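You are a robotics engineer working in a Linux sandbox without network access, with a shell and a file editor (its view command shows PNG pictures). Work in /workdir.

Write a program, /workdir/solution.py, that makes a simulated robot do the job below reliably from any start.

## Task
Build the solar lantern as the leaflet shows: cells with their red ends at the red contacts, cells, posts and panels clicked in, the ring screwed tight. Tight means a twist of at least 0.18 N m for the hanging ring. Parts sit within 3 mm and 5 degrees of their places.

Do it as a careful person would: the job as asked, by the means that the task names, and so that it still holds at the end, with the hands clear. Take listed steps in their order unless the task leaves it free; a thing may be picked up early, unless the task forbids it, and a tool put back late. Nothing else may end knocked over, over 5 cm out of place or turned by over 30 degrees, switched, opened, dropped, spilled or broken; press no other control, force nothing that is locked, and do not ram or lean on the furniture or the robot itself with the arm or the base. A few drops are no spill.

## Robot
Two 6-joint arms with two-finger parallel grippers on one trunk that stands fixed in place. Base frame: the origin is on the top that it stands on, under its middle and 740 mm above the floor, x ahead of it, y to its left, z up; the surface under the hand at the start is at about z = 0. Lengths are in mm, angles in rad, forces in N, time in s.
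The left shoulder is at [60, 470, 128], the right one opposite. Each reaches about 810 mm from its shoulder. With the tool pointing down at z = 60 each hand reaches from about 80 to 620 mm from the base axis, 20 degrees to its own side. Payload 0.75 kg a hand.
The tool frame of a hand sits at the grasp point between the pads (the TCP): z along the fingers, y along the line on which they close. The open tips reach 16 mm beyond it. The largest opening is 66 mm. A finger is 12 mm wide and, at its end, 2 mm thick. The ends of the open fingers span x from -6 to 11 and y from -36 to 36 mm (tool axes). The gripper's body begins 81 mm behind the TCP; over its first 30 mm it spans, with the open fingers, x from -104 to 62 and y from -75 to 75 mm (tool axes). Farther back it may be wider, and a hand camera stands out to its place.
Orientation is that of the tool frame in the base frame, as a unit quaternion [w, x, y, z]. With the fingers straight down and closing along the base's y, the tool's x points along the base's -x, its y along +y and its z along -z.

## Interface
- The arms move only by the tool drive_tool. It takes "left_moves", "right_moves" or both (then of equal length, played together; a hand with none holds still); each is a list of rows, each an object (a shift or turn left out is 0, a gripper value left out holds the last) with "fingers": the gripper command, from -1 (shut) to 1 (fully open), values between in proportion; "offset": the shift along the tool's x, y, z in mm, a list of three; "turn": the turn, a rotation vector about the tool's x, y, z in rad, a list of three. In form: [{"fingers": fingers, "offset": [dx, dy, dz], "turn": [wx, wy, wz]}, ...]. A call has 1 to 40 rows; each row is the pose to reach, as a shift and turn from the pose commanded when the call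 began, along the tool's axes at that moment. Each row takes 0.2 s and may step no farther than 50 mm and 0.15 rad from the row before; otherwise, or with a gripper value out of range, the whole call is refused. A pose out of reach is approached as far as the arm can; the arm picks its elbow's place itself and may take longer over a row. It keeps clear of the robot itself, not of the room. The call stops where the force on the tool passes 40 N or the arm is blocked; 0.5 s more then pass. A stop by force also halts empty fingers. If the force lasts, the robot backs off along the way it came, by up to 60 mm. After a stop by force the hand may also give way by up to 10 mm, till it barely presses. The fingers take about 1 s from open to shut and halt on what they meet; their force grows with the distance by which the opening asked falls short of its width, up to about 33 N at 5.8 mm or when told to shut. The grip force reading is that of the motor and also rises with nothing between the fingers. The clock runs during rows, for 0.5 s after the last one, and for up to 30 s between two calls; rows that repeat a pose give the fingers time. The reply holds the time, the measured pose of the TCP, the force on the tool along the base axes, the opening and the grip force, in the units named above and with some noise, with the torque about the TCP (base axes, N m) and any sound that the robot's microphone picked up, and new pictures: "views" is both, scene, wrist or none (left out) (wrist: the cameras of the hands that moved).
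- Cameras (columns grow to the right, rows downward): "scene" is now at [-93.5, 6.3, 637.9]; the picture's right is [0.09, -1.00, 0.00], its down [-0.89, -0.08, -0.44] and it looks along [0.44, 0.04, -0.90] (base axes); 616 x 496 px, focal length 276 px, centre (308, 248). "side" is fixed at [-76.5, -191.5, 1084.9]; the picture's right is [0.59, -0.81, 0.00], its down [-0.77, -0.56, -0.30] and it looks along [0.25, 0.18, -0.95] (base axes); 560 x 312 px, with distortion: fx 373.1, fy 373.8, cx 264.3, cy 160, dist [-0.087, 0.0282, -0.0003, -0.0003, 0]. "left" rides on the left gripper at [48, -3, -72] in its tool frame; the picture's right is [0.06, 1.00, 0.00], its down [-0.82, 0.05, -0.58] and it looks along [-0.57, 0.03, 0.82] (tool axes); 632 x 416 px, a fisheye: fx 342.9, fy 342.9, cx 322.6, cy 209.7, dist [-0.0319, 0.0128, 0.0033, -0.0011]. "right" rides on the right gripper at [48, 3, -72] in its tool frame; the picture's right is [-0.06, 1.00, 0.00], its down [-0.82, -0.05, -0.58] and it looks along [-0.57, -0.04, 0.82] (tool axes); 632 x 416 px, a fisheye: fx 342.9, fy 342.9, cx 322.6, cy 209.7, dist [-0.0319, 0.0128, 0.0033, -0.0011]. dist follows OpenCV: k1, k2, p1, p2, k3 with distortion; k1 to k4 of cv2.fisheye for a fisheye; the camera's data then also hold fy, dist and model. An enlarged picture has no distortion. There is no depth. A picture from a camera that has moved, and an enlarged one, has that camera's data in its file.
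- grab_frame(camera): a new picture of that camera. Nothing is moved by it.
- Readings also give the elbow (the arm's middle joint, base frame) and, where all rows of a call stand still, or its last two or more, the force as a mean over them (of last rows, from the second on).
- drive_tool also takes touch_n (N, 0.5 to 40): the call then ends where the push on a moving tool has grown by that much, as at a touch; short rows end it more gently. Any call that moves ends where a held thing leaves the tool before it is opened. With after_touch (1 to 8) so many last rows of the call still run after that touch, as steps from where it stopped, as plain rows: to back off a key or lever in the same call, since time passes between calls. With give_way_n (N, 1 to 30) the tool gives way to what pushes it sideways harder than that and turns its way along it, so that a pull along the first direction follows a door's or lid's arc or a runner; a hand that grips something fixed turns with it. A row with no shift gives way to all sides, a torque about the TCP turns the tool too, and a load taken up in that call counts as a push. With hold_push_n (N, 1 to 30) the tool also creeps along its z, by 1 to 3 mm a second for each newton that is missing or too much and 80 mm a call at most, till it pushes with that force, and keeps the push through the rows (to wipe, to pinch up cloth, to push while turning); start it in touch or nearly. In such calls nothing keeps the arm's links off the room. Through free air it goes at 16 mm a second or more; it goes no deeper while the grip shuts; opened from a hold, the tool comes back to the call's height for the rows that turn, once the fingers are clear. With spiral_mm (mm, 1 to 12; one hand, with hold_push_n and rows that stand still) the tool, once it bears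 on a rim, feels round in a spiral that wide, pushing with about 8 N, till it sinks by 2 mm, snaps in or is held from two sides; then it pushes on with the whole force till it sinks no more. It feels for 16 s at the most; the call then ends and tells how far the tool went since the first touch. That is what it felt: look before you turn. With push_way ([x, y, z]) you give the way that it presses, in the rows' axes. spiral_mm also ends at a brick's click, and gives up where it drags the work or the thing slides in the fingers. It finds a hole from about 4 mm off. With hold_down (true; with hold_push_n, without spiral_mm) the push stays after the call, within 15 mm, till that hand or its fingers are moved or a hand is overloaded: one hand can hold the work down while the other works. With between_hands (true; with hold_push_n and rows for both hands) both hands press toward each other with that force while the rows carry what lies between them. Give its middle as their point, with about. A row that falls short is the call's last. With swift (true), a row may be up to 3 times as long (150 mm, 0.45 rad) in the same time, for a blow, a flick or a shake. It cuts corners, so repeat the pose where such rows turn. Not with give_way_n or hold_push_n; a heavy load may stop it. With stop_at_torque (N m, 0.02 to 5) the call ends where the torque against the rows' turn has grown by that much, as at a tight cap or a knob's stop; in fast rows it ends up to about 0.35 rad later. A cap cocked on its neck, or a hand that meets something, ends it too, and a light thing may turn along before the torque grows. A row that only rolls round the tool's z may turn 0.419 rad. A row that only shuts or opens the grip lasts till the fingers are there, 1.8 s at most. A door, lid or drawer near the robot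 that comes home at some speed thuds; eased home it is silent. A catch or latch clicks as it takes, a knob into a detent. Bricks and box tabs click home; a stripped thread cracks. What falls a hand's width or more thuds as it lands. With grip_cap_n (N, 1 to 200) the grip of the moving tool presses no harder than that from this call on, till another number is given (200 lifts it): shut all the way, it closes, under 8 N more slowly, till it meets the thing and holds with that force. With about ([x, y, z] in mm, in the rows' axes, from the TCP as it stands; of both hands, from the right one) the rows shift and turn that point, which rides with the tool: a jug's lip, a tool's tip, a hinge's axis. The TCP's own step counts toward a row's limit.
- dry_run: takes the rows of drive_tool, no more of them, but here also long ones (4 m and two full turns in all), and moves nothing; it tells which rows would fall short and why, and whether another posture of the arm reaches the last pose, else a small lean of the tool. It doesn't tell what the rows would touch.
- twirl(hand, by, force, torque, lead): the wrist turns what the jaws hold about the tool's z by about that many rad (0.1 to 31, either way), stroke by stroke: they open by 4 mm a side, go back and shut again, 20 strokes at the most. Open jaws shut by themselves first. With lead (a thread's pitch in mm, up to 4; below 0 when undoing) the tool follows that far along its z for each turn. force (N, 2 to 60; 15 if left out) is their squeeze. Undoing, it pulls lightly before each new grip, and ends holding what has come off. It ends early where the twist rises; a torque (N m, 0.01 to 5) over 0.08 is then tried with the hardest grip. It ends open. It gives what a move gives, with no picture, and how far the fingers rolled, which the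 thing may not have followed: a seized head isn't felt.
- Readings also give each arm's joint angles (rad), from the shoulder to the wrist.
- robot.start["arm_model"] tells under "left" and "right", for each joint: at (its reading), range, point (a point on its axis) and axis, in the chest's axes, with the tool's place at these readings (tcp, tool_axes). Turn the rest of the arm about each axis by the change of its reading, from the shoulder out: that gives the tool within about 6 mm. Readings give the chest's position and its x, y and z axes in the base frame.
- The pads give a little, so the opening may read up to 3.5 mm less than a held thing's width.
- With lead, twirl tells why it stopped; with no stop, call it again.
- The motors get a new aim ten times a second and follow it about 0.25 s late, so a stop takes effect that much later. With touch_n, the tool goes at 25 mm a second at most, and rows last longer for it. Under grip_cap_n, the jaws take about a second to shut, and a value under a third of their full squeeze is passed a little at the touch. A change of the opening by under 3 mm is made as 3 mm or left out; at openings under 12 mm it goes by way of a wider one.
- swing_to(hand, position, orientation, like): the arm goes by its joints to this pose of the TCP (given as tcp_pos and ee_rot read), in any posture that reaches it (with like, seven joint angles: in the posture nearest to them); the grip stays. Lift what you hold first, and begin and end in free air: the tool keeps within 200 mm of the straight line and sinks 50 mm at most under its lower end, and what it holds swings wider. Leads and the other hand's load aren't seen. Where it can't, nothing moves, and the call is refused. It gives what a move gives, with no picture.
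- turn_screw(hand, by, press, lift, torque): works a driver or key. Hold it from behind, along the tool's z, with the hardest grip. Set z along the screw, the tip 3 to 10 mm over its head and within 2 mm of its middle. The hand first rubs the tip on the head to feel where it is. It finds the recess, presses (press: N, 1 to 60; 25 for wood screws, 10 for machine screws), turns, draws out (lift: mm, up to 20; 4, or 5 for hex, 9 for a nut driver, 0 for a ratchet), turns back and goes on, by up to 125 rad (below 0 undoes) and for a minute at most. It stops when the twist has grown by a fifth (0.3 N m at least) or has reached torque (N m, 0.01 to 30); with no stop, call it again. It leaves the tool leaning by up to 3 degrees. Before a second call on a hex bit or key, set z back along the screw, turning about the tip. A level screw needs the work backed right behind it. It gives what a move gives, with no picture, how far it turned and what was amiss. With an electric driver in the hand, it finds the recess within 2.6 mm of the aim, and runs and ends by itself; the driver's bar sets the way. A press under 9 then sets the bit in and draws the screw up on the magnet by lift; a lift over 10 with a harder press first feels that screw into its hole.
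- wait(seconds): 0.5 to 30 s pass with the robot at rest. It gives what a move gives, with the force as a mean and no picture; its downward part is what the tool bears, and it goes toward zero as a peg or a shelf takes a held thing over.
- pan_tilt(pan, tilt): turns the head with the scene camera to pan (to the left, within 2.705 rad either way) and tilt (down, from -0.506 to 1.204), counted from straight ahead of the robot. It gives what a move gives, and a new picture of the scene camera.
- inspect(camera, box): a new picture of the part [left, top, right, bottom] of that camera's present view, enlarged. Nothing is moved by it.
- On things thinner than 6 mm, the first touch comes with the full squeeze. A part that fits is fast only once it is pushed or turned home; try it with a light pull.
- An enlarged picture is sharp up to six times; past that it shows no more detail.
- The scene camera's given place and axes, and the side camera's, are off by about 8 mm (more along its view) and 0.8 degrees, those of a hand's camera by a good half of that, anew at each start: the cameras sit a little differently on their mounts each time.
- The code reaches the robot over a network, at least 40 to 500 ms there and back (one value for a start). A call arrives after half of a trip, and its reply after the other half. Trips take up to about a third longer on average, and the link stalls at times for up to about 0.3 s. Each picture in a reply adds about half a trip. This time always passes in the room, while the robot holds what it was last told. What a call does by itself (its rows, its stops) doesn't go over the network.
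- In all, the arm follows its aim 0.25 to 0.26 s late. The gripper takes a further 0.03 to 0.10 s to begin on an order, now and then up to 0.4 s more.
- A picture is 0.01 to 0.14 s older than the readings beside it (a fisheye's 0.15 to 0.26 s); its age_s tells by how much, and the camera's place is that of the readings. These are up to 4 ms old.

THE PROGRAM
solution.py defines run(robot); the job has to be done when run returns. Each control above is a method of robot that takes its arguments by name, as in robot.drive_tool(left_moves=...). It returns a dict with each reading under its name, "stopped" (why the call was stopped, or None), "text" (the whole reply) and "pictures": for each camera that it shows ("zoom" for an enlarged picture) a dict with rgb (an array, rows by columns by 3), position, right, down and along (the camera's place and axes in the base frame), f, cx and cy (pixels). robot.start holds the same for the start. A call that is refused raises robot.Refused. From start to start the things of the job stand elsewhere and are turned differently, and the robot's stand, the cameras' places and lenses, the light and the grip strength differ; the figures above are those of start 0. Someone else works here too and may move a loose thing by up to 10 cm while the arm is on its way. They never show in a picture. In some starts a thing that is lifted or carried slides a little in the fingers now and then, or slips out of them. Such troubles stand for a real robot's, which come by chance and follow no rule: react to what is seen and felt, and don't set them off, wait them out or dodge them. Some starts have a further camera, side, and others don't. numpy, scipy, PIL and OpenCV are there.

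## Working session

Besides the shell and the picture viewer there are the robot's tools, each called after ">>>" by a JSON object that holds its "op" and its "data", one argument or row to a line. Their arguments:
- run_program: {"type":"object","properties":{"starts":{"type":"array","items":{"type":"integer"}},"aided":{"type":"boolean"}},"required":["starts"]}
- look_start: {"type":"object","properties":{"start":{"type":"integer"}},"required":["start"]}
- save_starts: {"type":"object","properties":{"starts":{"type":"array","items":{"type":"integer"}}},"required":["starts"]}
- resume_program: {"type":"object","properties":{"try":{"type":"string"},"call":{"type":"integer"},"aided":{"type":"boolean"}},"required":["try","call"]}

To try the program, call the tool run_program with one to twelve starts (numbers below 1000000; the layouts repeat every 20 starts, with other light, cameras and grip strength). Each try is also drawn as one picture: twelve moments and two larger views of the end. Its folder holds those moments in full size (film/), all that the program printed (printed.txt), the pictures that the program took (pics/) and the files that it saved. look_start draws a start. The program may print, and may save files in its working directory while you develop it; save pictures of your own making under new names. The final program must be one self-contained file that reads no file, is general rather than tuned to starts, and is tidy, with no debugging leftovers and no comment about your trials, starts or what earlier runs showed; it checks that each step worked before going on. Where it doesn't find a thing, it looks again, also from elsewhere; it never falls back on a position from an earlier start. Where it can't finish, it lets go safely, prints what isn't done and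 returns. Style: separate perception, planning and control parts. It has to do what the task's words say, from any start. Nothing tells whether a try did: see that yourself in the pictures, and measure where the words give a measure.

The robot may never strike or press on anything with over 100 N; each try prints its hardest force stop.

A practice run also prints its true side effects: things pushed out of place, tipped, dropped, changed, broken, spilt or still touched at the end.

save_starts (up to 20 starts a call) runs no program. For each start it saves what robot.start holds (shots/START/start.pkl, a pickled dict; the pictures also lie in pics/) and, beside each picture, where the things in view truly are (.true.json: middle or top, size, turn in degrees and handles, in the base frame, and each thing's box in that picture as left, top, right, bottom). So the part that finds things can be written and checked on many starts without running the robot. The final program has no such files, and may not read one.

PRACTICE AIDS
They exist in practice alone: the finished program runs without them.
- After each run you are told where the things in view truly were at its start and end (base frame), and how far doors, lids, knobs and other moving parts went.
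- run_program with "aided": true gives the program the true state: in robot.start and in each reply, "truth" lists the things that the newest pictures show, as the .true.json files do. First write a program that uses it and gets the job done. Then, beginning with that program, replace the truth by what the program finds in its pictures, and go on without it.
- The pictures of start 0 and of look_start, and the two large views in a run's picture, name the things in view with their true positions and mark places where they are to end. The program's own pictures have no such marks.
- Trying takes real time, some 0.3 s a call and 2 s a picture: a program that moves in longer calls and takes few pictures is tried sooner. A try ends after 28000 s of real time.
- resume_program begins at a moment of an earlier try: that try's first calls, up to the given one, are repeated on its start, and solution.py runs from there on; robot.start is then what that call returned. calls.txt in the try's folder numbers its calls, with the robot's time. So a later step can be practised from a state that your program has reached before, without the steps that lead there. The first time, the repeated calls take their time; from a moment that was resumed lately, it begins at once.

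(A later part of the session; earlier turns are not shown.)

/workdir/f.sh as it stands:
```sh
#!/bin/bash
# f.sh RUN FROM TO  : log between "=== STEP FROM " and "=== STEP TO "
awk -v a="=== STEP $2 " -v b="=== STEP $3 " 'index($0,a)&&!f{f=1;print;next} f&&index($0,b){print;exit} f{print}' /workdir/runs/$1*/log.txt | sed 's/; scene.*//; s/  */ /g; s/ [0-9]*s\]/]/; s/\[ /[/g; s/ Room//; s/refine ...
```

>>> {"op": "run_program", "data": {
  "starts": [139,140,141,142,143,144,145,146,147,148,149,150],
  "aided": true
}}

```text
start 139: the program ran to its end; ended at 1982 s after 1074 calls; force stops 0; side effects: none; picture: runs/057_start139/film.png
truly, at the start (base frame, mm): lantern base middle [215.0, 23.0, 80.0], turned -89.0 degrees; lantern deck middle [105.0, -210.0, 22.0], turned -90.0 degrees; led column middle [255.0, -330.0, 36.0], turned -90.0 degrees; mirror cone middle [195.0, -330.0, 15.0], turned -90.0 degrees; wide frosted pane middle [209.0, 334.0, 50.0], turned -88.0 degrees; narrow frosted pane middle [213.0, 224.0, 50.0], turned -88.0 degrees; wide frosted pane middle [269.0, 336.0, 50.0], turned -88.0 degrees; narrow frosted pane middle [272.0, 226.0, 50.0], turned -88.0 degrees; lantern roof middle [230.0, -210.0, 20.0], turned -90.0 degrees; red seal middle [130.0, -330.0, 12.0], turned -90.0 degrees; lantern cell middle [48.0, 329.0, 20.0], turned -88.0 degrees; lantern cell middle [51.0, 219.0, 20.0], turned -88.0 degrees; corner post middle [127.0, 352.0, 55.0], turned -88.0 degrees; corner post middle [129.0, 302.0, 55.0], turned -88.0 degrees; corner post middle [130.0, 252.0, 55.0], turned -88.0 degrees; corner post middle [132.0, 202.0, 55.0], turned -88.0 degrees
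truly, at the end (base frame, mm): lantern base middle [221.0, 19.0, 80.0], turned -88.0 degrees; lantern deck middle [222.0, 20.0, 38.0], turned -87.0 degrees; led column middle [221.0, 20.0, 80.0], turned 137.0 degrees; mirror cone middle [221.0, 20.0, 115.0], turned 167.0 degrees; wide frosted pane middle [258.0, 21.0, 81.0], turned -87.0 degrees; narrow frosted pane middle [224.0, -26.0, 81.0], turned 3.0 degrees; wide frosted pane middle [186.0, 18.0, 81.0], turned -87.0 degrees; narrow frosted pane middle [219.0, 66.0, 81.0], turned 3.0 degrees; lantern roof middle [222.0, 20.0, 130.0], turned -87.0 degrees; red seal middle [222.0, 20.0, 146.0], turned 64.0 degrees; lantern cell middle [201.0, 19.0, 15.0], turned -88.0 degrees; lantern cell middle [243.0, 20.0, 16.0], turned -87.0 degrees; corner post middle [183.0, 64.0, 78.0], turned -88.0 degrees; corner post middle [255.0, 67.0, 78.0], turned -87.0 degrees; corner post middle [188.0, -28.0, 77.0], turned -87.0 degrees; corner post middle [260.0, -25.0, 78.0], turned 3.0 degrees
Step 1: the cell slipped out of the fingers.
Step 1: the grip missed the cell.
done 18 unheard 0

start 140: the program ran to its end; ended at 1711 s after 1122 calls; force stops 0; side effects: none; picture: runs/057_start140/film.png
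truly, at the start (base frame, mm): lantern base middle [192.0, -27.0, 80.0], turned -71.0 degrees; lantern deck middle [105.0, -210.0, 22.0], turned -90.0 degrees; led column middle [255.0, -330.0, 36.0], turned -90.0 degrees; mirror cone middle [195.0, -330.0, 15.0], turned -90.0 degrees; wide frosted pane middle [213.0, 332.0, 50.0], turned -89.0 degrees; narrow frosted pane middle [214.0, 222.0, 50.0], turned -89.0 degrees; wide frosted pane middle [273.0, 333.0, 50.0], turned -89.0 degrees; narrow frosted pane middle [274.0, 223.0, 50.0], turned -89.0 degrees; lantern roof middle [230.0, -210.0, 20.0], turned -90.0 degrees; red seal middle [130.0, -330.0, 12.0], turned -90.0 degrees; lantern cell middle [52.0, 330.0, 20.0], turned -89.0 degrees; lantern cell middle [53.0, 220.0, 20.0], turned -89.0 degrees; corner post middle [131.0, 351.0, 55.0], turned -89.0 degrees; corner post middle [132.0, 301.0, 55.0], turned -89.0 degrees; corner post middle [133.0, 251.0, 55.0], turned -89.0 degrees; corner post middle [133.0, 201.0, 55.0], turned -89.0 degrees
truly, at the end (base frame, mm): lantern base middle [213.0, 20.0, 80.0], turned -81.0 degrees; lantern deck middle [214.0, 20.0, 38.0], turned 99.0 degrees; led column middle [214.0, 20.0, 80.0], turned 53.0 degrees; mirror cone middle [214.0, 20.0, 115.0], turned 71.0 degrees; wide frosted pane middle [250.0, 26.0, 81.0], turned -81.0 degrees; narrow frosted pane middle [221.0, -25.0, 81.0], turned -171.0 degrees; wide frosted pane middle [179.0, 15.0, 81.0], turned -81.0 degrees; narrow frosted pane middle [207.0, 66.0, 81.0], turned -171.0 degrees; lantern roof middle [214.0, 20.0, 130.0], turned -81.0 degrees; red seal middle [214.0, 20.0, 146.0], turned 74.0 degrees; lantern cell middle [193.0, 17.0, 16.0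], turned -82.0 degrees; lantern cell middle [235.0, 23.0, 16.0], turned -81.0 degrees; corner post middle [171.0, 60.0, 77.0], turned -82.0 degrees; corner post middle [243.0, 71.0, 78.0], turned -81.0 degrees; corner post middle [185.0, -31.0, 78.0], turned -172.0 degrees; corner post middle [256.0, -20.0, 77.0], turned -81.0 degrees
Step 11: the wide pane doesn't enter.
Step 15: the seal doesn't go home.
done 18 unheard 0

start 141: the program ran to its end; ended at 1828 s after 1089 calls; force stops 0; side effects: none; picture: runs/057_start141/film.png
truly, at the start (base frame, mm): lantern base middle [227.0, -4.0, 80.0], turned -77.0 degrees; lantern deck middle [105.0, -210.0, 22.0], turned -90.0 degrees; led column middle [255.0, -330.0, 36.0], turned -90.0 degrees; mirror cone middle [195.0, -330.0, 15.0], turned -90.0 degrees; wide frosted pane middle [201.0, 335.0, 50.0], turned -88.0 degrees; narrow frosted pane middle [205.0, 225.0, 50.0], turned -88.0 degrees; wide frosted pane middle [261.0, 337.0, 50.0], turned -88.0 degrees; narrow frosted pane middle [265.0, 227.0, 50.0], turned -88.0 degrees; lantern roof middle [230.0, -210.0, 20.0], turned -90.0 degrees; red seal middle [130.0, -330.0, 12.0], turned -90.0 degrees; lantern cell middle [39.0, 328.0, 20.0], turned -88.0 degrees; lantern cell middle [44.0, 218.0, 20.0], turned -88.0 degrees; corner post middle [118.0, 351.0, 55.0], turned -88.0 degrees; corner post middle [120.0, 301.0, 55.0], turned -88.0 degrees; corner post middle [122.0, 251.0, 55.0], turned -88.0 degrees; corner post middle [124.0, 202.0, 55.0], turned -88.0 degrees
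truly, at the end (base frame, mm): lantern base middle [200.0, 27.0, 80.0], turned -80.0 degrees; lantern deck middle [200.0, 28.0, 38.0], turned 100.0 degrees; led column middle [200.0, 28.0, 80.0], turned 100.0 degrees; mirror cone middle [201.0, 28.0, 115.0], turned 159.0 degrees; wide frosted pane middle [235.0, 34.0, 81.0], turned -80.0 degrees; narrow frosted pane middle [208.0, -17.0, 81.0], turned 10.0 degrees; wide frosted pane middle [165.0, 21.0, 81.0], turned -80.0 degrees; narrow frosted pane middle [192.0, 72.0, 81.0], turned 10.0 degrees; lantern roof middle [201.0, 28.0, 130.0], turned -79.0 degrees; red seal middle [201.0, 28.0, 146.0], turned 73.0 degrees; lantern cell middle [180.0, 24.0, 16.0], turned -80.0 degrees; lantern cell middle [222.0, 31.0, 15.0], turned -80.0 degrees; corner post middle [157.0, 66.0, 77.0], turned -80.0 degrees; corner post middle [228.0, 79.0, 77.0], turned -78.0 degrees; corner post middle [173.0, -24.0, 77.0], turned -79.0 degrees; corner post middle [244.0, -11.0, 77.0], turned -80.0 degrees
done 18 unheard 0

start 142: the program ran to its end; ended at 1777 s after 1039 calls; force stops 0; side effects: none; picture: runs/057_start142/film.png
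truly, at the start (base frame, mm): lantern base middle [216.0, 5.0, 80.0], turned -110.0 degrees; lantern deck middle [105.0, -210.0, 22.0], turned -90.0 degrees; led column middle [255.0, -330.0, 36.0], turned -90.0 degrees; mirror cone middle [195.0, -330.0, 15.0], turned -90.0 degrees; wide frosted pane middle [194.0, 336.0, 50.0], turned -90.0 degrees; narrow frosted pane middle [195.0, 226.0, 50.0], turned -90.0 degrees; wide frosted pane middle [254.0, 337.0, 50.0], turned -90.0 degrees; narrow frosted pane middle [255.0, 227.0, 50.0], turned -90.0 degrees; lantern roof middle [230.0, -210.0, 20.0], turned -90.0 degrees; red seal middle [130.0, -330.0, 12.0], turned -90.0 degrees; lantern cell middle [33.0, 335.0, 20.0], turned -90.0 degrees; lantern cell middle [34.0, 225.0, 20.0], turned -90.0 degrees; corner post middle [113.0, 356.0, 55.0], turned -90.0 degrees; corner post middle [113.0, 306.0, 55.0], turned -90.0 degrees; corner post middle [114.0, 256.0, 55.0], turned -90.0 degrees; corner post middle [114.0, 206.0, 55.0], turned -90.0 degrees
truly, at the end (base frame, mm): lantern base middle [206.0, 29.0, 80.0], turned -110.0 degrees; lantern deck middle [207.0, 29.0, 38.0], turned -110.0 degrees; led column middle [207.0, 29.0, 80.0], turned 70.0 degrees; mirror cone middle [207.0, 29.0, 115.0], turned 73.0 degrees; wide frosted pane middle [241.0, 16.0, 82.0], turned -110.0 degrees; narrow frosted pane middle [191.0, -14.0, 82.0], turned -20.0 degrees; wide frosted pane middle [173.0, 41.0, 82.0], turned -110.0 degrees; narrow frosted pane middle [223.0, 72.0, 82.0], turned -20.0 degrees; lantern roof middle [207.0, 28.0, 131.0], turned -110.0 degrees; red seal middle [208.0, 28.0, 146.0], turned 74.0 degrees; lantern cell middle [188.0, 35.0, 15.0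], turned -110.0 degrees; lantern cell middle [227.0, 21.0, 16.0], turned -110.0 degrees; corner post middle [189.0, 84.0, 78.0], turned -110.0 degrees; corner post middle [257.0, 60.0, 78.0], turned -110.0 degrees; corner post middle [157.0, -2.0, 78.0], turned -110.0 degrees; corner post middle [225.0, -27.0, 78.0], turned -111.0 degrees
Step 1: the left arm's sightings don't agree.
Step 16: the ring can't be fitted as it was held.
Step 16: the ring can't be fitted as it was held.
Step 16: the ring can't be fitted as it was held.
Step 16: the ring can't be fitted as it was held.
Step 16: the ring can't be fitted as it was held.
Step 16: the ring can't be fitted as it was held.
Step 16: the ring can't be fitted as it was held.
Step 16: the ring can't be fitted as it was held.
Step 16: the ring can't be fitted as it was held.
Step 16: the ring can't be fitted as it was held.
done 15 unheard 0

start 143: the program ran to its end; ended at 1812 s after 1046 calls; force stops 0; side effects: none; picture: runs/057_start143/film.png
truly, at the start (base frame, mm): lantern base middle [207.0, 27.0, 80.0], turned -92.0 degrees; lantern deck middle [105.0, -210.0, 22.0], turned -90.0 degrees; led column middle [255.0, -330.0, 36.0], turned -90.0 degrees; mirror cone middle [195.0, -330.0, 15.0], turned -90.0 degrees; wide frosted pane middle [208.0, 331.0, 50.0], turned -91.0 degrees; narrow frosted pane middle [207.0, 221.0, 50.0], turned -91.0 degrees; wide frosted pane middle [268.0, 330.0, 50.0], turned -91.0 degrees; narrow frosted pane middle [267.0, 220.0, 50.0], turned -91.0 degrees; lantern roof middle [230.0, -210.0, 20.0], turned -90.0 degrees; red seal middle [130.0, -330.0, 12.0], turned -90.0 degrees; lantern cell middle [47.0, 333.0, 20.0], turned -91.0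 degrees; lantern cell middle [45.0, 223.0, 20.0], turned -91.0 degrees; corner post middle [127.0, 352.0, 55.0], turned -91.0 degrees; corner post middle [126.0, 302.0, 55.0], turned -91.0 degrees; corner post middle [126.0, 252.0, 55.0], turned -91.0 degrees; corner post middle [125.0, 202.0, 55.0], turned -91.0 degrees
truly, at the end (base frame, mm): lantern base middle [209.0, 34.0, 80.0], turned -89.0 degrees; lantern deck middle [210.0, 34.0, 38.0], turned -89.0 degrees; led column middle [210.0, 34.0, 80.0], turned 136.0 degrees; mirror cone middle [210.0, 34.0, 115.0], turned 93.0 degrees; wide frosted pane middle [246.0, 35.0, 81.0], turned -90.0 degrees; narrow frosted pane middle [209.0, 80.0, 81.0], turned 1.0 degrees; wide frosted pane middle [174.0, 34.0, 81.0], turned -90.0 degrees; narrow frosted pane middle [210.0, -11.0, 81.0], turned 1.0 degrees; lantern roof middle [210.0, 34.0, 130.0], turned -90.0 degrees; red seal middle [210.0, 34.0, 146.0], turned 151.0 degrees; lantern cell middle [190.0, 33.0, 15.0], turned -89.0 degrees; lantern cell middle [232.0, 34.0, 15.0], turned -90.0 degrees; corner post middle [174.0, 80.0, 78.0], turned -90.0 degrees; corner post middle [246.0, 80.0, 77.0], turned -90.0 degrees; corner post middle [174.0, -12.0, 78.0], turned -90.0 degrees; corner post middle [246.0, -12.0, 78.0], turned -89.0 degrees
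Step 4: the LED column slipped out of the fingers.
done 18 unheard 0

start 144: the program ran to its end; ended at 1774 s after 1071 calls; force stops 0; side effects: none; picture: runs/057_start144/film.png
truly, at the start (base frame, mm): lantern base middle [201.0, -4.0, 80.0], turned -90.0 degrees; lantern deck middle [105.0, -210.0, 22.0], turned -90.0 degrees; led column middle [255.0, -330.0, 36.0], turned -90.0 degrees; mirror cone middle [195.0, -330.0, 15.0], turned -90.0 degrees; wide frosted pane middle [211.0, 337.0, 50.0], turned -88.0 degrees; narrow frosted pane middle [214.0, 227.0, 50.0], turned -88.0 degrees; wide frosted pane middle [271.0, 339.0, 50.0], turned -88.0 degrees; narrow frosted pane middle [274.0, 229.0, 50.0], turned -88.0 degrees; lantern roof middle [230.0, -210.0, 20.0], turned -90.0 degrees; red seal middle [130.0, -330.0, 12.0], turned -90.0 degrees; lantern cell middle [49.0, 332.0, 20.0], turned -88.0 degrees; lantern cell middle [53.0, 222.0, 20.0], turned -88.0 degrees; corner post middle [129.0, 355.0, 55.0], turned -88.0 degrees; corner post middle [130.0, 305.0, 55.0], turned -88.0 degrees; corner post middle [132.0, 255.0, 55.0], turned -88.0 degrees; corner post middle [133.0, 205.0, 55.0], turned -88.0 degrees
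truly, at the end (base frame, mm): lantern base middle [187.0, 52.0, 80.0], turned -111.0 degrees; lantern deck middle [188.0, 52.0, 38.0], turned -111.0 degrees; led column middle [188.0, 52.0, 80.0], turned 114.0 degrees; mirror cone middle [188.0, 52.0, 115.0], turned 103.0 degrees; wide frosted pane middle [222.0, 40.0, 81.0], turned -111.0 degrees; narrow frosted pane middle [172.0, 9.0, 81.0], turned 159.0 degrees; wide frosted pane middle [155.0, 65.0, 81.0], turned -111.0 degrees; narrow frosted pane middle [204.0, 96.0, 81.0], turned -21.0 degrees; lantern roof middle [188.0, 52.0, 130.0], turned -111.0 degrees; red seal middle [188.0, 51.0, 146.0], turned 101.0 degrees; lantern cell middle [169.0, 59.0, 15.0], turned -111.0 degrees; lantern cell middle [208.0, 44.0, 16.0], turned -111.0 degrees; corner post middle [171.0, 108.0, 77.0], turned -111.0 degrees; corner post middle [238.0, 82.0, 78.0], turned -111.0 degrees; corner post middle [138.0, 22.0, 78.0], turned -110.0 degrees; corner post middle [206.0, -4.0, 78.0], turned -110.0 degrees
Step 12: the narrow pane doesn't enter.
done 18 unheard 0

start 145: the program ran to its end; ended at 1666 s after 1021 calls; force stops 0; side effects: none; picture: runs/057_start145/film.png
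truly, at the start (base frame, mm): lantern base middle [196.0, 21.0, 80.0], turned -101.0 degrees; lantern deck middle [105.0, -210.0, 22.0], turned -90.0 degrees; led column middle [255.0, -330.0, 36.0], turned -90.0 degrees; mirror cone middle [195.0, -330.0, 15.0], turned -90.0 degrees; wide frosted pane middle [220.0, 337.0, 50.0], turned -91.0 degrees; narrow frosted pane middle [218.0, 227.0, 50.0], turned -91.0 degrees; wide frosted pane middle [280.0, 336.0, 50.0], turned -91.0 degrees; narrow frosted pane middle [278.0, 226.0, 50.0], turned -91.0 degrees; lantern roof middle [230.0, -210.0, 20.0], turned -90.0 degrees; red seal middle [130.0, -330.0, 12.0], turned -90.0 degrees; lantern cell middle [58.0, 341.0, 20.0], turned -91.0 degrees; lantern cell middle [56.0, 231.0, 20.0], turned -91.0 degrees; corner post middle [139.0, 359.0, 55.0], turned -91.0 degrees; corner post middle [138.0, 309.0, 55.0], turned -91.0 degrees; corner post middle [137.0, 259.0, 55.0], turned -91.0 degrees; corner post middle [136.0, 209.0, 55.0], turned -91.0 degrees
truly, at the end (base frame, mm): lantern base middle [196.0, 20.0, 80.0], turned -106.0 degrees; lantern deck middle [197.0, 19.0, 38.0], turned -106.0 degrees; led column middle [197.0, 19.0, 80.0], turned 74.0 degrees; mirror cone middle [197.0, 19.0, 115.0], turned 137.0 degrees; wide frosted pane middle [162.0, 29.0, 81.0], turned -106.0 degrees; narrow frosted pane middle [210.0, 64.0, 81.0], turned -16.0 degrees; wide frosted pane middle [232.0, 9.0, 81.0], turned -106.0 degrees; narrow frosted pane middle [184.0, -25.0, 81.0], turned -16.0 degrees; lantern roof middle [198.0, 19.0, 130.0], turned -106.0 degrees; red seal middle [198.0, 19.0, 146.0], turned 73.0 degrees; lantern cell middle [177.0, 26.0, 16.0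], turned -107.0 degrees; lantern cell middle [218.0, 14.0, 15.0], turned -107.0 degrees; corner post middle [176.0, 74.0, 78.0], turned -107.0 degrees; corner post middle [245.0, 53.0, 77.0], turned -106.0 degrees; corner post middle [150.0, -15.0, 78.0], turned -17.0 degrees; corner post middle [219.0, -35.0, 78.0], turned -16.0 degrees
done 18 unheard 0

start 146: the program ran to its end; ended at 1848 s after 1099 calls; force stops 0; side effects: none; picture: runs/057_start146/film.png
truly, at the start (base frame, mm): lantern base middle [217.0, 59.0, 80.0], turned -81.0 degrees; lantern deck middle [105.0, -210.0, 22.0], turned -90.0 degrees; led column middle [255.0, -330.0, 36.0], turned -90.0 degrees; mirror cone middle [195.0, -330.0, 15.0], turned -90.0 degrees; wide frosted pane middle [204.0, 338.0, 50.0], turned -90.0 degrees; narrow frosted pane middle [203.0, 228.0, 50.0], turned -90.0 degrees; wide frosted pane middle [264.0, 338.0, 50.0], turned -90.0 degrees; narrow frosted pane middle [263.0, 228.0, 50.0], turned -90.0 degrees; lantern roof middle [230.0, -210.0, 20.0], turned -90.0 degrees; red seal middle [130.0, -330.0, 12.0], turned -90.0 degrees; lantern cell middle [42.0, 338.0, 20.0], turned -90.0 degrees; lantern cell middle [42.0, 228.0, 20.0], turned -90.0 degrees; corner post middle [122.0, 358.0, 55.0], turned -90.0 degrees; corner post middle [122.0, 308.0, 55.0], turned -90.0 degrees; corner post middle [122.0, 258.0, 55.0], turned -90.0 degrees; corner post middle [122.0, 208.0, 55.0], turned -90.0 degrees
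truly, at the end (base frame, mm): lantern base middle [205.0, 33.0, 80.0], turned -84.0 degrees; lantern deck middle [206.0, 33.0, 38.0], turned -84.0 degrees; led column middle [206.0, 33.0, 80.0], turned 96.0 degrees; mirror cone middle [206.0, 33.0, 115.0], turned 131.0 degrees; wide frosted pane middle [170.0, 29.0, 81.0], turned -84.0 degrees; narrow frosted pane middle [201.0, 79.0, 81.0], turned 6.0 degrees; wide frosted pane middle [242.0, 37.0, 81.0], turned -84.0 degrees; narrow frosted pane middle [211.0, -13.0, 81.0], turned 6.0 degrees; lantern roof middle [206.0, 34.0, 130.0], turned -84.0 degrees; red seal middle [206.0, 34.0, 146.0], turned 69.0 degrees; lantern cell middle [185.0, 31.0, 15.0], turned -84.0 degrees; lantern cell middle [227.0, 36.0, 16.0], turned -84.0 degrees; corner post middle [165.0, 75.0, 78.0], turned -84.0 degrees; corner post middle [237.0, 83.0, 77.0], turned -83.0 degrees; corner post middle [175.0, -16.0, 78.0], turned -84.0 degrees; corner post middle [247.0, -9.0, 78.0], turned -84.0 degrees
Step 1: the left arm's sightings don't agree.
done 18 unheard 0

start 147: the program ran to its end; ended at 2163 s after 1129 calls; force stops 0; side effects: none; picture: runs/057_start147/film.png
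truly, at the start (base frame, mm): lantern base middle [212.0, -13.0, 80.0], turned -73.0 degrees; lantern deck middle [105.0, -210.0, 22.0], turned -90.0 degrees; led column middle [255.0, -330.0, 36.0], turned -90.0 degrees; mirror cone middle [195.0, -330.0, 15.0], turned -90.0 degrees; wide frosted pane middle [206.0, 340.0, 50.0], turned -88.0 degrees; narrow frosted pane middle [211.0, 230.0, 50.0], turned -88.0 degrees; wide frosted pane middle [266.0, 343.0, 50.0], turned -88.0 degrees; narrow frosted pane middle [270.0, 233.0, 50.0], turned -88.0 degrees; lantern roof middle [230.0, -210.0, 20.0], turned -90.0 degrees; red seal middle [130.0, -330.0, 12.0], turned -90.0 degrees; lantern cell middle [45.0, 333.0, 20.0], turned -88.0 degrees; lantern cell middle [49.0, 223.0, 20.0], turned -88.0 degrees; corner post middle [124.0, 357.0, 55.0], turned -88.0 degrees; corner post middle [126.0, 307.0, 55.0], turned -88.0 degrees; corner post middle [128.0, 257.0, 55.0], turned -88.0 degrees; corner post middle [130.0, 207.0, 55.0], turned -88.0 degrees
truly, at the end (base frame, mm): lantern base middle [206.0, 27.0, 80.0], turned -83.0 degrees; lantern deck middle [207.0, 27.0, 38.0], turned 98.0 degrees; led column middle [206.0, 27.0, 80.0], turned 143.0 degrees; mirror cone middle [207.0, 27.0, 115.0], turned 157.0 degrees; wide frosted pane middle [242.0, 32.0, 81.0], turned -82.0 degrees; narrow frosted pane middle [213.0, -18.0, 81.0], turned -172.0 degrees; wide frosted pane middle [171.0, 22.0, 81.0], turned -82.0 degrees; narrow frosted pane middle [201.0, 73.0, 81.0], turned 8.0 degrees; lantern roof middle [207.0, 27.0, 130.0], turned -82.0 degrees; red seal middle [208.0, 27.0, 146.0], turned 129.0 degrees; lantern cell middle [186.0, 25.0, 15.0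], turned -82.0 degrees; lantern cell middle [228.0, 30.0, 16.0], turned -83.0 degrees; corner post middle [165.0, 68.0, 78.0], turned -82.0 degrees; corner post middle [236.0, 78.0, 77.0], turned -82.0 degrees; corner post middle [177.0, -23.0, 78.0], turned -82.0 degrees; corner post middle [249.0, -13.0, 78.0], turned -83.0 degrees
Step 1: the left arm's sightings don't agree.
Step 2: the cell slipped out of the fingers.
done 18 unheard 0

start 148: the program ran to its end; ended at 1991 s after 1068 calls; force stops 0; side effects: none; picture: runs/057_start148/film.png
truly, at the start (base frame, mm): lantern base middle [219.0, 30.0, 80.0], turned -106.0 degrees; lantern deck middle [105.0, -210.0, 22.0], turned -90.0 degrees; led column middle [255.0, -330.0, 36.0], turned -90.0 degrees; mirror cone middle [195.0, -330.0, 15.0], turned -90.0 degrees; wide frosted pane middle [225.0, 343.0, 50.0], turned -89.0 degrees; narrow frosted pane middle [227.0, 233.0, 50.0], turned -89.0 degrees; wide frosted pane middle [285.0, 344.0, 50.0], turned -89.0 degrees; narrow frosted pane middle [287.0, 234.0, 50.0], turned -89.0 degrees; lantern roof middle [230.0, -210.0, 20.0], turned -90.0 degrees; red seal middle [130.0, -330.0, 12.0], turned -90.0 degrees; lantern cell middle [63.0, 339.0, 20.0], turned -89.0 degrees; lantern cell middle [66.0, 229.0, 20.0], turned -89.0 degrees; corner post middle [143.0, 361.0, 55.0], turned -89.0 degrees; corner post middle [144.0, 311.0, 55.0], turned -89.0 degrees; corner post middle [145.0, 261.0, 55.0], turned -89.0 degrees; corner post middle [146.0, 211.0, 55.0], turned -89.0 degrees
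truly, at the end (base frame, mm): lantern base middle [204.0, 27.0, 80.0], turned -107.0 degrees; lantern deck middle [205.0, 27.0, 38.0], turned -107.0 degrees; led column middle [205.0, 27.0, 80.0], turned 73.0 degrees; mirror cone middle [205.0, 27.0, 115.0], turned 76.0 degrees; wide frosted pane middle [240.0, 16.0, 81.0], turned -107.0 degrees; narrow frosted pane middle [191.0, -17.0, 81.0], turned -17.0 degrees; wide frosted pane middle [170.0, 38.0, 81.0], turned -107.0 degrees; narrow frosted pane middle [218.0, 71.0, 81.0], turned -18.0 degrees; lantern roof middle [205.0, 27.0, 130.0], turned -108.0 degrees; red seal middle [205.0, 27.0, 146.0], turned 76.0 degrees; lantern cell middle [185.0, 33.0, 15.0], turned -107.0 degrees; lantern cell middle [225.0, 20.0, 16.0], turned -108.0 degrees; corner post middle [184.0, 82.0, 78.0], turned -108.0 degrees; corner post middle [253.0, 60.0, 78.0], turned -107.0 degrees; corner post middle [157.0, -6.0, 78.0], turned -108.0 degrees; corner post middle [225.0, -28.0, 77.0], turned -108.0 degrees
done 18 unheard 0

start 149: the program ran to its end; ended at 1937 s after 1165 calls; force stops 0; side effects: none; picture: runs/057_start149/film.png
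truly, at the start (base frame, mm): lantern base middle [212.0, -13.0, 80.0], turned -76.0 degrees; lantern deck middle [105.0, -210.0, 22.0], turned -90.0 degrees; led column middle [255.0, -330.0, 36.0], turned -90.0 degrees; mirror cone middle [195.0, -330.0, 15.0], turned -90.0 degrees; wide frosted pane middle [211.0, 338.0, 50.0], turned -86.0 degrees; narrow frosted pane middle [219.0, 228.0, 50.0], turned -86.0 degrees; wide frosted pane middle [271.0, 342.0, 50.0], turned -86.0 degrees; narrow frosted pane middle [279.0, 233.0, 50.0], turned -86.0 degrees; lantern roof middle [230.0, -210.0, 20.0], turned -90.0 degrees; red seal middle [130.0, -330.0, 12.0], turned -90.0 degrees; lantern cell middle [50.0, 327.0, 20.0], turned -86.0 degrees; lantern cell middle [58.0, 217.0, 20.0], turned -86.0 degrees; corner post middle [129.0, 352.0, 55.0], turned -86.0 degrees; corner post middle [132.0, 302.0, 55.0], turned -86.0 degrees; corner post middle [136.0, 252.0, 55.0], turned -86.0 degrees; corner post middle [139.0, 203.0, 55.0], turned -86.0 degrees
truly, at the end (base frame, mm): lantern base middle [208.0, 21.0, 80.0], turned -80.0 degrees; lantern deck middle [209.0, 21.0, 38.0], turned 100.0 degrees; led column middle [208.0, 21.0, 80.0], turned 100.0 degrees; mirror cone middle [208.0, 21.0, 115.0], turned 73.0 degrees; wide frosted pane middle [245.0, 27.0, 81.0], turned -80.0 degrees; narrow frosted pane middle [217.0, -25.0, 81.0], turned -170.0 degrees; wide frosted pane middle [173.0, 14.0, 81.0], turned -80.0 degrees; narrow frosted pane middle [200.0, 66.0, 81.0], turned 10.0 degrees; lantern roof middle [208.0, 21.0, 130.0], turned -80.0 degrees; red seal middle [209.0, 21.0, 146.0], turned 73.0 degrees; lantern cell middle [188.0, 17.0, 16.0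], turned -79.0 degrees; lantern cell middle [229.0, 25.0, 15.0], turned -79.0 degrees; corner post middle [165.0, 60.0, 77.0], turned -80.0 degrees; corner post middle [236.0, 72.0, 78.0], turned -80.0 degrees; corner post middle [181.0, -31.0, 78.0], turned -81.0 degrees; corner post middle [252.0, -19.0, 78.0], turned -80.0 degrees
Step 10: the wide pane doesn't enter.
done 18 unheard 0

start 150: the program ran to its end; ended at 1688 s after 1039 calls; force stops 0; side effects: none; picture: runs/057_start150/film.png
truly, at the start (base frame, mm): lantern base middle [219.0, 53.0, 80.0], turned -53.0 degrees; lantern deck middle [105.0, -210.0, 22.0], turned -90.0 degrees; led column middle [255.0, -330.0, 36.0], turned -90.0 degrees; mirror cone middle [195.0, -330.0, 15.0], turned -90.0 degrees; wide frosted pane middle [224.0, 339.0, 50.0], turned -90.0 degrees; narrow frosted pane middle [224.0, 229.0, 50.0], turned -90.0 degrees; wide frosted pane middle [284.0, 339.0, 50.0], turned -90.0 degrees; narrow frosted pane middle [284.0, 229.0, 50.0], turned -90.0 degrees; lantern roof middle [230.0, -210.0, 20.0], turned -90.0 degrees; red seal middle [130.0, -330.0, 12.0], turned -90.0 degrees; lantern cell middle [62.0, 338.0, 20.0], turned -90.0 degrees; lantern cell middle [63.0, 228.0, 20.0], turned -90.0 degrees; corner post middle [142.0, 358.0, 55.0], turned -90.0 degrees; corner post middle [142.0, 308.0, 55.0], turned -90.0 degrees; corner post middle [143.0, 258.0, 55.0], turned -90.0 degrees; corner post middle [143.0, 208.0, 55.0], turned -90.0 degrees
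truly, at the end (base frame, mm): lantern base middle [208.0, 28.0, 80.0], turned -51.0 degrees; lantern deck middle [209.0, 30.0, 38.0], turned 129.0 degrees; led column middle [209.0, 30.0, 80.0], turned 174.0 degrees; mirror cone middle [209.0, 30.0, 115.0], turned 138.0 degrees; wide frosted pane middle [237.0, 53.0, 81.0], turned -51.0 degrees; narrow frosted pane middle [180.0, 65.0, 81.0], turned -141.0 degrees; wide frosted pane middle [181.0, 8.0, 81.0], turned -51.0 degrees; narrow frosted pane middle [238.0, -6.0, 81.0], turned -141.0 degrees; lantern roof middle [209.0, 29.0, 130.0], turned -51.0 degrees; red seal middle [209.0, 29.0, 146.0], turned 130.0 degrees; lantern cell middle [192.0, 16.0, 15.0], turned -51.0 degrees; lantern cell middle [225.0, 42.0, 16.0], turned -51.0 degrees; corner post middle [152.0, 43.0, 78.0], turned -51.0 degrees; corner post middle [208.0, 88.0, 78.0], turned -51.0 degrees; corner post middle [210.0, -29.0, 78.0], turned -142.0 degrees; corner post middle [266.0, 17.0, 77.0], turned -141.0 degrees
done 18 unheard 0
```

```bash
cd /workdir; W=200 ./f.sh 057_start142 15 15r2 "confirm" | head -64; grep -n "^RING" -A4 src/b_kit.py; grep -n "^def grip" -A16 src/b_kit.py
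```

```text
[771] === STEP 15 call 771 real 1531 setbacks 0
[771] > install ring (0.0,0.0,154.0 y0.0 l0.0)
[771] > fetch ring (0.0,0.0,154.0 y0.0 l0.0)
[771] > take ring Grasp
[771] > grasp ring Grasp
[772] < travel (73.5,-316.8,101.6 y-90.9 l164.9) miss [-0.93 0.66 0.25][0.04 0.2 0.52] F[-0.2 5.7 -0.5] w47.1
[773] > locate right ring
[776] track ring [281, 282] 0.95/192 0.92/121 => -1.7 -0.0 0.1 |-0.3 -0.0 1.5
[776] < locate 1.73 
[778] < slide (73.5,-321.5,77.6 y-89.3 l164.9) miss [-0.18 0.1 0.93][0.12 -0.1 -0.18] F[-1.7 0.8 3.7] w20.5
[779] < slide (73.4,-326.7,58.3 y-89.3 l164.9) miss [0.4 -0.15 -0.1 ][-0.2 0.18 0.37] F[-1. 0.8 2.7] w20.5
[781] < slide (73.8,-327.3,82.9 y-88.8 l164.4) miss [0.1 -0.44 0.16][-0.07 0.03 0.08] F[-2.8 0. -4.6] w6.8
[781] > check_grip right
[784] track ring [283, 284] 0.92/86 1.00/60 | 0.92/115 1.00/63 | 0.91/119 0.98/64 | 0.92/118 1.00/62 WIDE => -0.4 0.1 -0.7 |-0.4 -0.2 0.2
[784] > carry right (90.0,-80.0,0.0 y-94.4 l0.0)
[785] < travel (90.4,-74.7,59.6 y-94.2 l164.6) miss [-1.38 -0.57 -0.85][-0.45 0.07 0.16] F[-0.6 -7. 0.3] w6.8 load(138.0,-72.1,7.9 y15.3 l0.4)
[785] > set_down right (90.0,-80.0,0.0 y-94.4 l0.0)
[786] < slide (90.4,-74.7,52.6 y-94.2 l164.6) miss [-0.95 0.34 0.05][0.08 0.06 0.09] F[0.4 1.2 2.6] w6.8 load(136.6,-72.1,1.8 y15.2 l0.1)
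[787] < slide (90.4,-74.7,46.6 y-94.2 l164.6) miss [-0.61 0.5 2.97][0.09 0.04 0.06] F[-1.2 0.9 9. ] w6.8 load(136.3,-71.8,-1.3 y15.2 l0.1)
[788] < relax F[0.5 -2.2 -1. ] w6.8 load(137.3,-71.0,-0.5 y15.2 l0.2)
[788] > let_go right None (89.8,-80.6,0.0 y-94.4 l0.0)
[790] < slide (90.8,-64.1,88.9 y-94.2 l164.5) miss [1.04 -0.59 0.58][0.03 -0.11 -0.08] F[-0.2 0.9 -4. ] w19.8
[791] > take ring Grasp
[791] > grasp ring Grasp
[792] < travel (89.8,-80.6,85.0 y-94.4 l180.0) miss [0.68 0.26 -0.97][-0. -0.02 0.02] F[0.8 8. -0.3] w32.8
[793] > locate right ring
[796] track ring [285, 286] 0.93/240 0.38/3 | 0.93/239 0.25/2 | 0.92/238 0.25/2 | 0.92/239 0.38/3 => -0.3 -0.0 0.3 |-0.4 0.0 0.2
[796] < locate 0.41 
[798] < slide (90.2,-80.4,60.3 y-94.2 l179.6) miss [0.26 -0.06 0.55][0.06 -0.11 0.07] F[0.6 1.1 3.1] w19.5
[799] < slide (90.1,-80.4,40.3 y-94.2 l179.6) miss [-0.08 -0.06 -0.13][0. 0.11 0.16] F[-1. 1.3 2.5] w19.5
[801] < slide (89.7,-80.3,64.4 y-94.1 l179.5) miss [0.6 0.56 0.47][0.13 -0.02 -0.02] F[0.2 0.6 -4.7] w3.6 load(136.3,-71.3,23.7 y15.5 l0.4)
[801] > check_grip right
[804] track ring [287, 288] 0.81/105 0.00/0 | 0.77/122 0.00/0 | 0.79/122 0.00/0 | 0.81/133 0.00/0 => 1.6 -0.0 -1.4 |-0.0 -3.4 -0.6
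[804] < fetch right 
[804] > insert right (0.0,0.0,154.0 y0.0 l0.0)
[804] > give_up_grip right
[804] > put_away right
[804] > resting_place right
[804] < resting_place (90.0,-80.0,0.0 y-94.4 l0.0) 
[804] > carry right (90.0,-80.0,0.0 y-94.4 l0.0)
[805] < travel (90.1,-78.0,48.2 y-95.0 l176.6) miss [0.57 0.05 0.25][0.13 -0.04 -0.14] F[0.5 0.3 2.2] w3.6 load(136.3,-70.6,8.9 y15.0 l0.2)
[805] > set_down right (90.0,-80.0,0.0 y-94.4 l0.0)
[806] < slide (90.1,-78.0,41.2 y-95.0 l176.6) miss [-0.07 -0.09 -0.78][-0.04 -0.11 0.17] F[0.3 0.1 2. ] w3.6 load(136.7,-71.0,0.9 y15.3 l0.2)
[807] < slide (90.1,-78.0,35.2 y-95.0 l176.6) miss [-0.17 0.22 3.46][0.03 0.06 0.11] F[-0.1 0.7 10.3] w3.6 load(136.5,-71.3,-0.8 y15.3 l0.1)
[808] < relax F[-0.3 2.6 -0.1] w3.6 load(136.4,-71.1,-0.7 y15.1 l0.1)
[808] > let_go right None (90.0,-79.8,0.0 y-94.4 l0.0)
[810] < slide (90.5,-75.2,78.7 y-95.1 l176.7) miss [0.38 -0.36 0.35][-0.02 0.02 -0.07] F[-0.8 0.8 -4.7] w19.6
[811] ! insert the ring can't be fitted as it was held
[811] ! install the ring can't be fitted as it was held
[811] === STEP 15r1 call 811
[811] > recover
[811] > withdraw left
[811] > withdraw right
[812] < travel (340.0,-423.0,240.0 y-170.5 l180.0) miss [1.17 0.08 -0.2 ][-0.25 0.11 0.32] F[4.5 0.9 0.1] w32.6
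[812] > find_lantern
[813] track deck [289] 0.75/537 | 0.75/537 | 0.75/537 => -0.8 -1.1 0.2 |-0.0 0.1 -0.0
[813] > survey ring (0.0,0.0,154.0 y0.0 l0.0)
[816] found 0 of 0 [290, 291, 292] 
[816] === STEP 15 call 816 real 1584 setbacks 1
[816] > install ring (0.0,0.0,154.0 y0.0 l0.0)
[816] > fetch ring (0.0,0.0,154.0 y0.0 l0.0)
[816] > take ring Grasp
[816] > grasp ring Grasp
[817] < travel (90.0,-79.8,85.0 y-94.4 l180.0) miss [0.38 -2.72 -2.54][-0.41 0.01 -0.39] F[1.1 -4.1 0.8] w32.6
226:RING = Kind("ring", ring_shape(), "black", 180, 8, 8, [grip(2, 24)], turns(180), ROD_TOP - 153.2, [BASE, ROOF, SEAL],
227-            proud=3.8, spare=leaning(0, 34, (15, 22)) + [flat(s * 14.9, 0) @ side for s in SIDES for side in leaning(-2, 26, [45], [90])],
228-            falls=lying(11.2, 14, [rot_x(102), rot_x(-102)]),
229-            sideways=[Pose(HOOP, rot_y(a)) @ flat(14.9, 0) @ side
230-                      for a in (0, -60, -120, 180) for side in leaning(-2, -5, (68, 90, 112), [90])])
153:def grip(x, z, yaw=0.0, tilt=0.0):
154-    """The tool's pose in a part's frame: fingertips at height z, and x along yaw from its middle."""
155-    R = hand_down(yaw, tilt)
156-    return Pose(rot_z(yaw) @ [x, 0, z] - R @ FINGERTIP, R)
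157-
158-
159-def turns(step):
160-    return [rot_z(a) for a in np.arange(0, 360, step)]
161-
162-
163-def leaning(x, z, tilts, yaws=(0,)):
164-    """Grips x off a part's middle, on either side, with the wrist leaning outward and the lowest fingertip corner at z."""
165-    return [grip(s * x, z + 5 * np.sin(np.radians(tilt)), yaw, s * tilt)
166-            for yaw in yaws for tilt in tilts for s in (SIDES if x or tilt else (1,))]
167-
168-
169-def lying(height, middle, turns):
```

```bash
cd /workdir && for s in 142 146 147; do echo == $s; sed -n 1,200p runs/057_start$s/log.txt | awk '/! calibrate|don.t agree/{print; exit} {print}' | sed 's/  */ /g' | cut -c1-170 | tail -22; grep -m1 " cal " runs/057_start$s/log.txt | cut -c1-300; done
```

```text
== 142
[224 472s] < dip (176.0,16.1,39.9 y71.9 l157.2) 7 miss [ 0.24 -0.88 7.72] droop[ 0.9 -3.7] F[-1.1 7.5 0.4] w16.6 load(0.8,-20.5,36.3 y0.1 l0.9)
[227 473s] refine [109, 110] base 0.59/901, cell 0.68/28 ; base 0.4 0.4 -0.2 |-0.0 -0.1 0.0; scene 0.7 0.7 0.1 |-0.0 0.0 -0.0
[228 476s] < dip (176.2,15.6,40.2 y72.0 l157.2) 3.50 miss [-0.08 0.42 2.82] droop[ 0.87 -1.47] F[-2.1 11.4 -1.3] w16.6 load(-0.4,-21.2,31.4 y0.1 l0.4)
[229 477s] < dip (176.2,15.6,40.2 y72.0 l157.2) -4.50 miss [-0.1 0.72 -3.01] droop[ 0.87 -1.47] F[-0.2 3. 2.1] w16.6 load(-0.6,-21.3,25.6 y0.1 l0.4)
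[229 477s] < enter True 
[229 477s] > lower left (-0.0,-21.0,14.6 y0.0 l0.0)
[230 479s] < slide (176.2,15.6,23.2 y72.0 l157.2) miss [-0.1 0.22 6.86][ 0.12 -0.29 0.17] F[-1.6 6.1 10.9] w16.6 load(-0.2,-21.2,18.5 y0.2 l0.3)
[231 480s] < relax F[-0.9 8.8 -3.8] w16.6 load(-0.6,-21.3,18.8 y0.2 l0.4)
[234 481s] refine [111, 112] base 0.56/753, cell 0.71/27 ; base -0.9 -0.5 -0.4 |-0.3 -0.0 -0.2; scene 0.5 0.8 0.8 |-0.0 0.0 -0.0
[234 481s] < lower True 
[234 481s] < insert (-0.0,-21.0,14.6 y0.0 l0.0) 
[234 481s] > fasten left (-0.0,-21.0,14.6 y0.0 l0.0)
[234 481s] > press_home left 34
[235 485s] < press int64 13.81 F[-2.2 10.5 8.7] w16.6 load(1.1,-20.8,18.7 y0.4 l0.5)
[236 486s] < press int64 9.85 F[-1.7 0.2 9.7] w16.6 load(1.4,-20.7,17.4 y0.3 l0.5)
[237 488s] CALL drive_tool None ['heard: snap']
[237 488s] < press int64 16.78 F[-2.8 9.7 13.4] w16.6 load(1.3,-20.9,13.8 y0.2 l0.5)
[238 489s] < relax F[-0.2 -5.5 -0.7] w16.6 load(1.2,-20.7,13.9 y0.3 l0.5)
[238 489s] > let_go left base (-0.0,-21.0,14.6 y0.0 l0.0)
[240 493s] < slide (171.5,0.3,62.3 y72.2 l157.2) miss [-0.18 0. 1.2 ][-0.14 -0.12 -0.08] F[-1.7 13.7 0.1] w20.7
[241 495s] > secure cell
[241 495s] clicks 2
[58 127s] cal [0.27 0.3  0.23 0.32]
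== 146
[221 456s] > size_up left (0.0,-21.0,14.6 y-0.0 l0.0)
[221 456s] > check_grip left
[224 457s] track cell [105, 106] 0.92/282 0.92/50 | 0.93/284 0.92/50 | 0.79/246 0.86/46 | 0.92/282 0.92/50 => 0.3 0.0 -0.3 |0.9 -0.9 0.6
[227 460s] refine [107, 108] base 0.71/1180, cell 0.94/288 ; base -0.6 0.8 0.1 |0.1 0.2 -0.4; scene 0.6 -0.2 -0.4 |0.0 0.0 0.0; pinch 0.0 -0.0 -0.1 |0.1 -0.1 0.1
[228 462s] < slide (185.7,5.6,51.9 y98.3 l157.2) miss [-0.37 0.47 -1.59][ 0.34 -0.13 0.03] F[0.5 0.2 1.1] w16.8 load(1.5,-21.0,38.1 y0.0 l1.1)
[229 463s] < slide (185.7,5.6,51.9 y98.3 l157.2) miss [-0.37 -0.05 -0.06][ 0.11 -0.09 0.07] F[ 0.6 -5.4 -3.8] w16.8 load(2.1,-21.1,39.6 y0.1 l1.3)
[230 465s] < dip (185.2,7.5,40.5 y98.3 l155.8) 7 miss [ 0.58 -0.38 6.52] droop[ 3.14 -1.7 ] F[-1.4 6.2 0.5] w16.8 load(0.4,-20.4,35.1 y-0.2 l0.5)
[233 466s] refine [109, 110] base 0.74/1252, cell 0.92/46 ; base 0.1 0.3 -0.0 |0.1 0.2 0.0; scene 0.7 -0.3 -0.1 |0.0 0.0 0.0
[234 468s] < dip (185.5,7.3,40.4 y98.3 l155.9) 3.50 miss [ 0.46 -0.64 4.39] droop[ 1.74 -1.01] F[-1.3 4.1 1.5] w16.8 load(0.6,-20.6,33.0 y-0.0 l0.6)
[235 469s] < dip (185.5,7.3,40.4 y98.3 l155.9) -4.50 miss [ 0.32 0.42 -3.17] droop[ 1.74 -1.01] F[-2.3 7.3 2.5] w16.8 load(-0.4,-20.6,25.4 y-0.0 l0.5)
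[235 469s] < enter True 
[235 469s] > lower left (0.0,-21.0,14.6 y-0.0 l0.0)
[236 471s] < slide (185.5,7.3,23.4 y98.3 l155.9) miss [-0.2 0.08 4.67][-0.06 -0.13 -0.11] F[-0.1 -2.9 8.1] w16.8 load(-0.1,-21.1,16.3 y-0.1 l0.1)
[237 472s] < relax F[-2.4 6.5 -2.4] w16.8 load(-0.1,-21.1,16.2 y-0.1 l0.1)
[240 474s] refine [111, 112] base 0.68/1001, cell 1.00/47 ; base -0.2 -0.2 0.1 |-0.1 0.2 -0.1; scene 0.9 -0.2 -0.6 |0.0 0.0 0.0
[240 474s] < lower True 
[240 474s] < insert (0.0,-21.0,14.6 y-0.0 l0.0) 
[240 474s] > fasten left (0.0,-21.0,14.6 y-0.0 l0.0)
[240 474s] > press_home left 34
[241 477s] < press int64 9.82 F[-0.4 -1.5 9.7] w16.8 load(0.4,-20.9,15.7 y0.0 l0.3)
[242 478s] CALL drive_tool None ['heard: snap']
[242 478s] < press int64 15.48 F[ 0.5 -2.9 15.2] w16.8 load(0.7,-20.9,14.5 y-0.0 l0.4)
[58 120s] cal [0.42 0.28 0.26 0.08]
== 147
[220 507s] ! install the cell slipped out of the fingers
[220 507s] === STEP 1r1 call 220
[220 507s] > recover
[220 507s] > withdraw left
[222 514s] < travel Room (340.0,423.0,240.0 y170.5 l180.0) miss [ 0.02 -0.51 2.25][-0.06 -0.42 -0.22] F[-2.3 -1.3 -4.3] w0.0
[222 514s] > withdraw right
[222 514s] > find_lantern
[223 514s] track base [104] 0.88/549 | 0.88/551 | 0.88/550 => -0.7 0.3 0.1 |0.1 0.1 -0.2
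[223 514s] > survey cell (0.0,-21.0,14.6 y0.0 l0.0)
[226 514s] confirm deck 0.94
[226 514s] confirm roof 0.78
[226 514s] confirm narrow pane 0.95
[226 514s] confirm wide pane 0.96
[226 514s] confirm wide pane 0.94
[226 514s] confirm narrow pane 0.93
[226 514s] confirm solar panel 0.93
[226 514s] confirm solar panel 0.90
[226 514s] confirm mirror cone 0.88
[226 514s] confirm seal 0.83
[226 514s] confirm ring 0.79
[226 514s] confirm cell 0.75
[226 514s] confirm post 0.64
[53 128s] cal [0.26 0.42 0.24 0.42 0.23]
```

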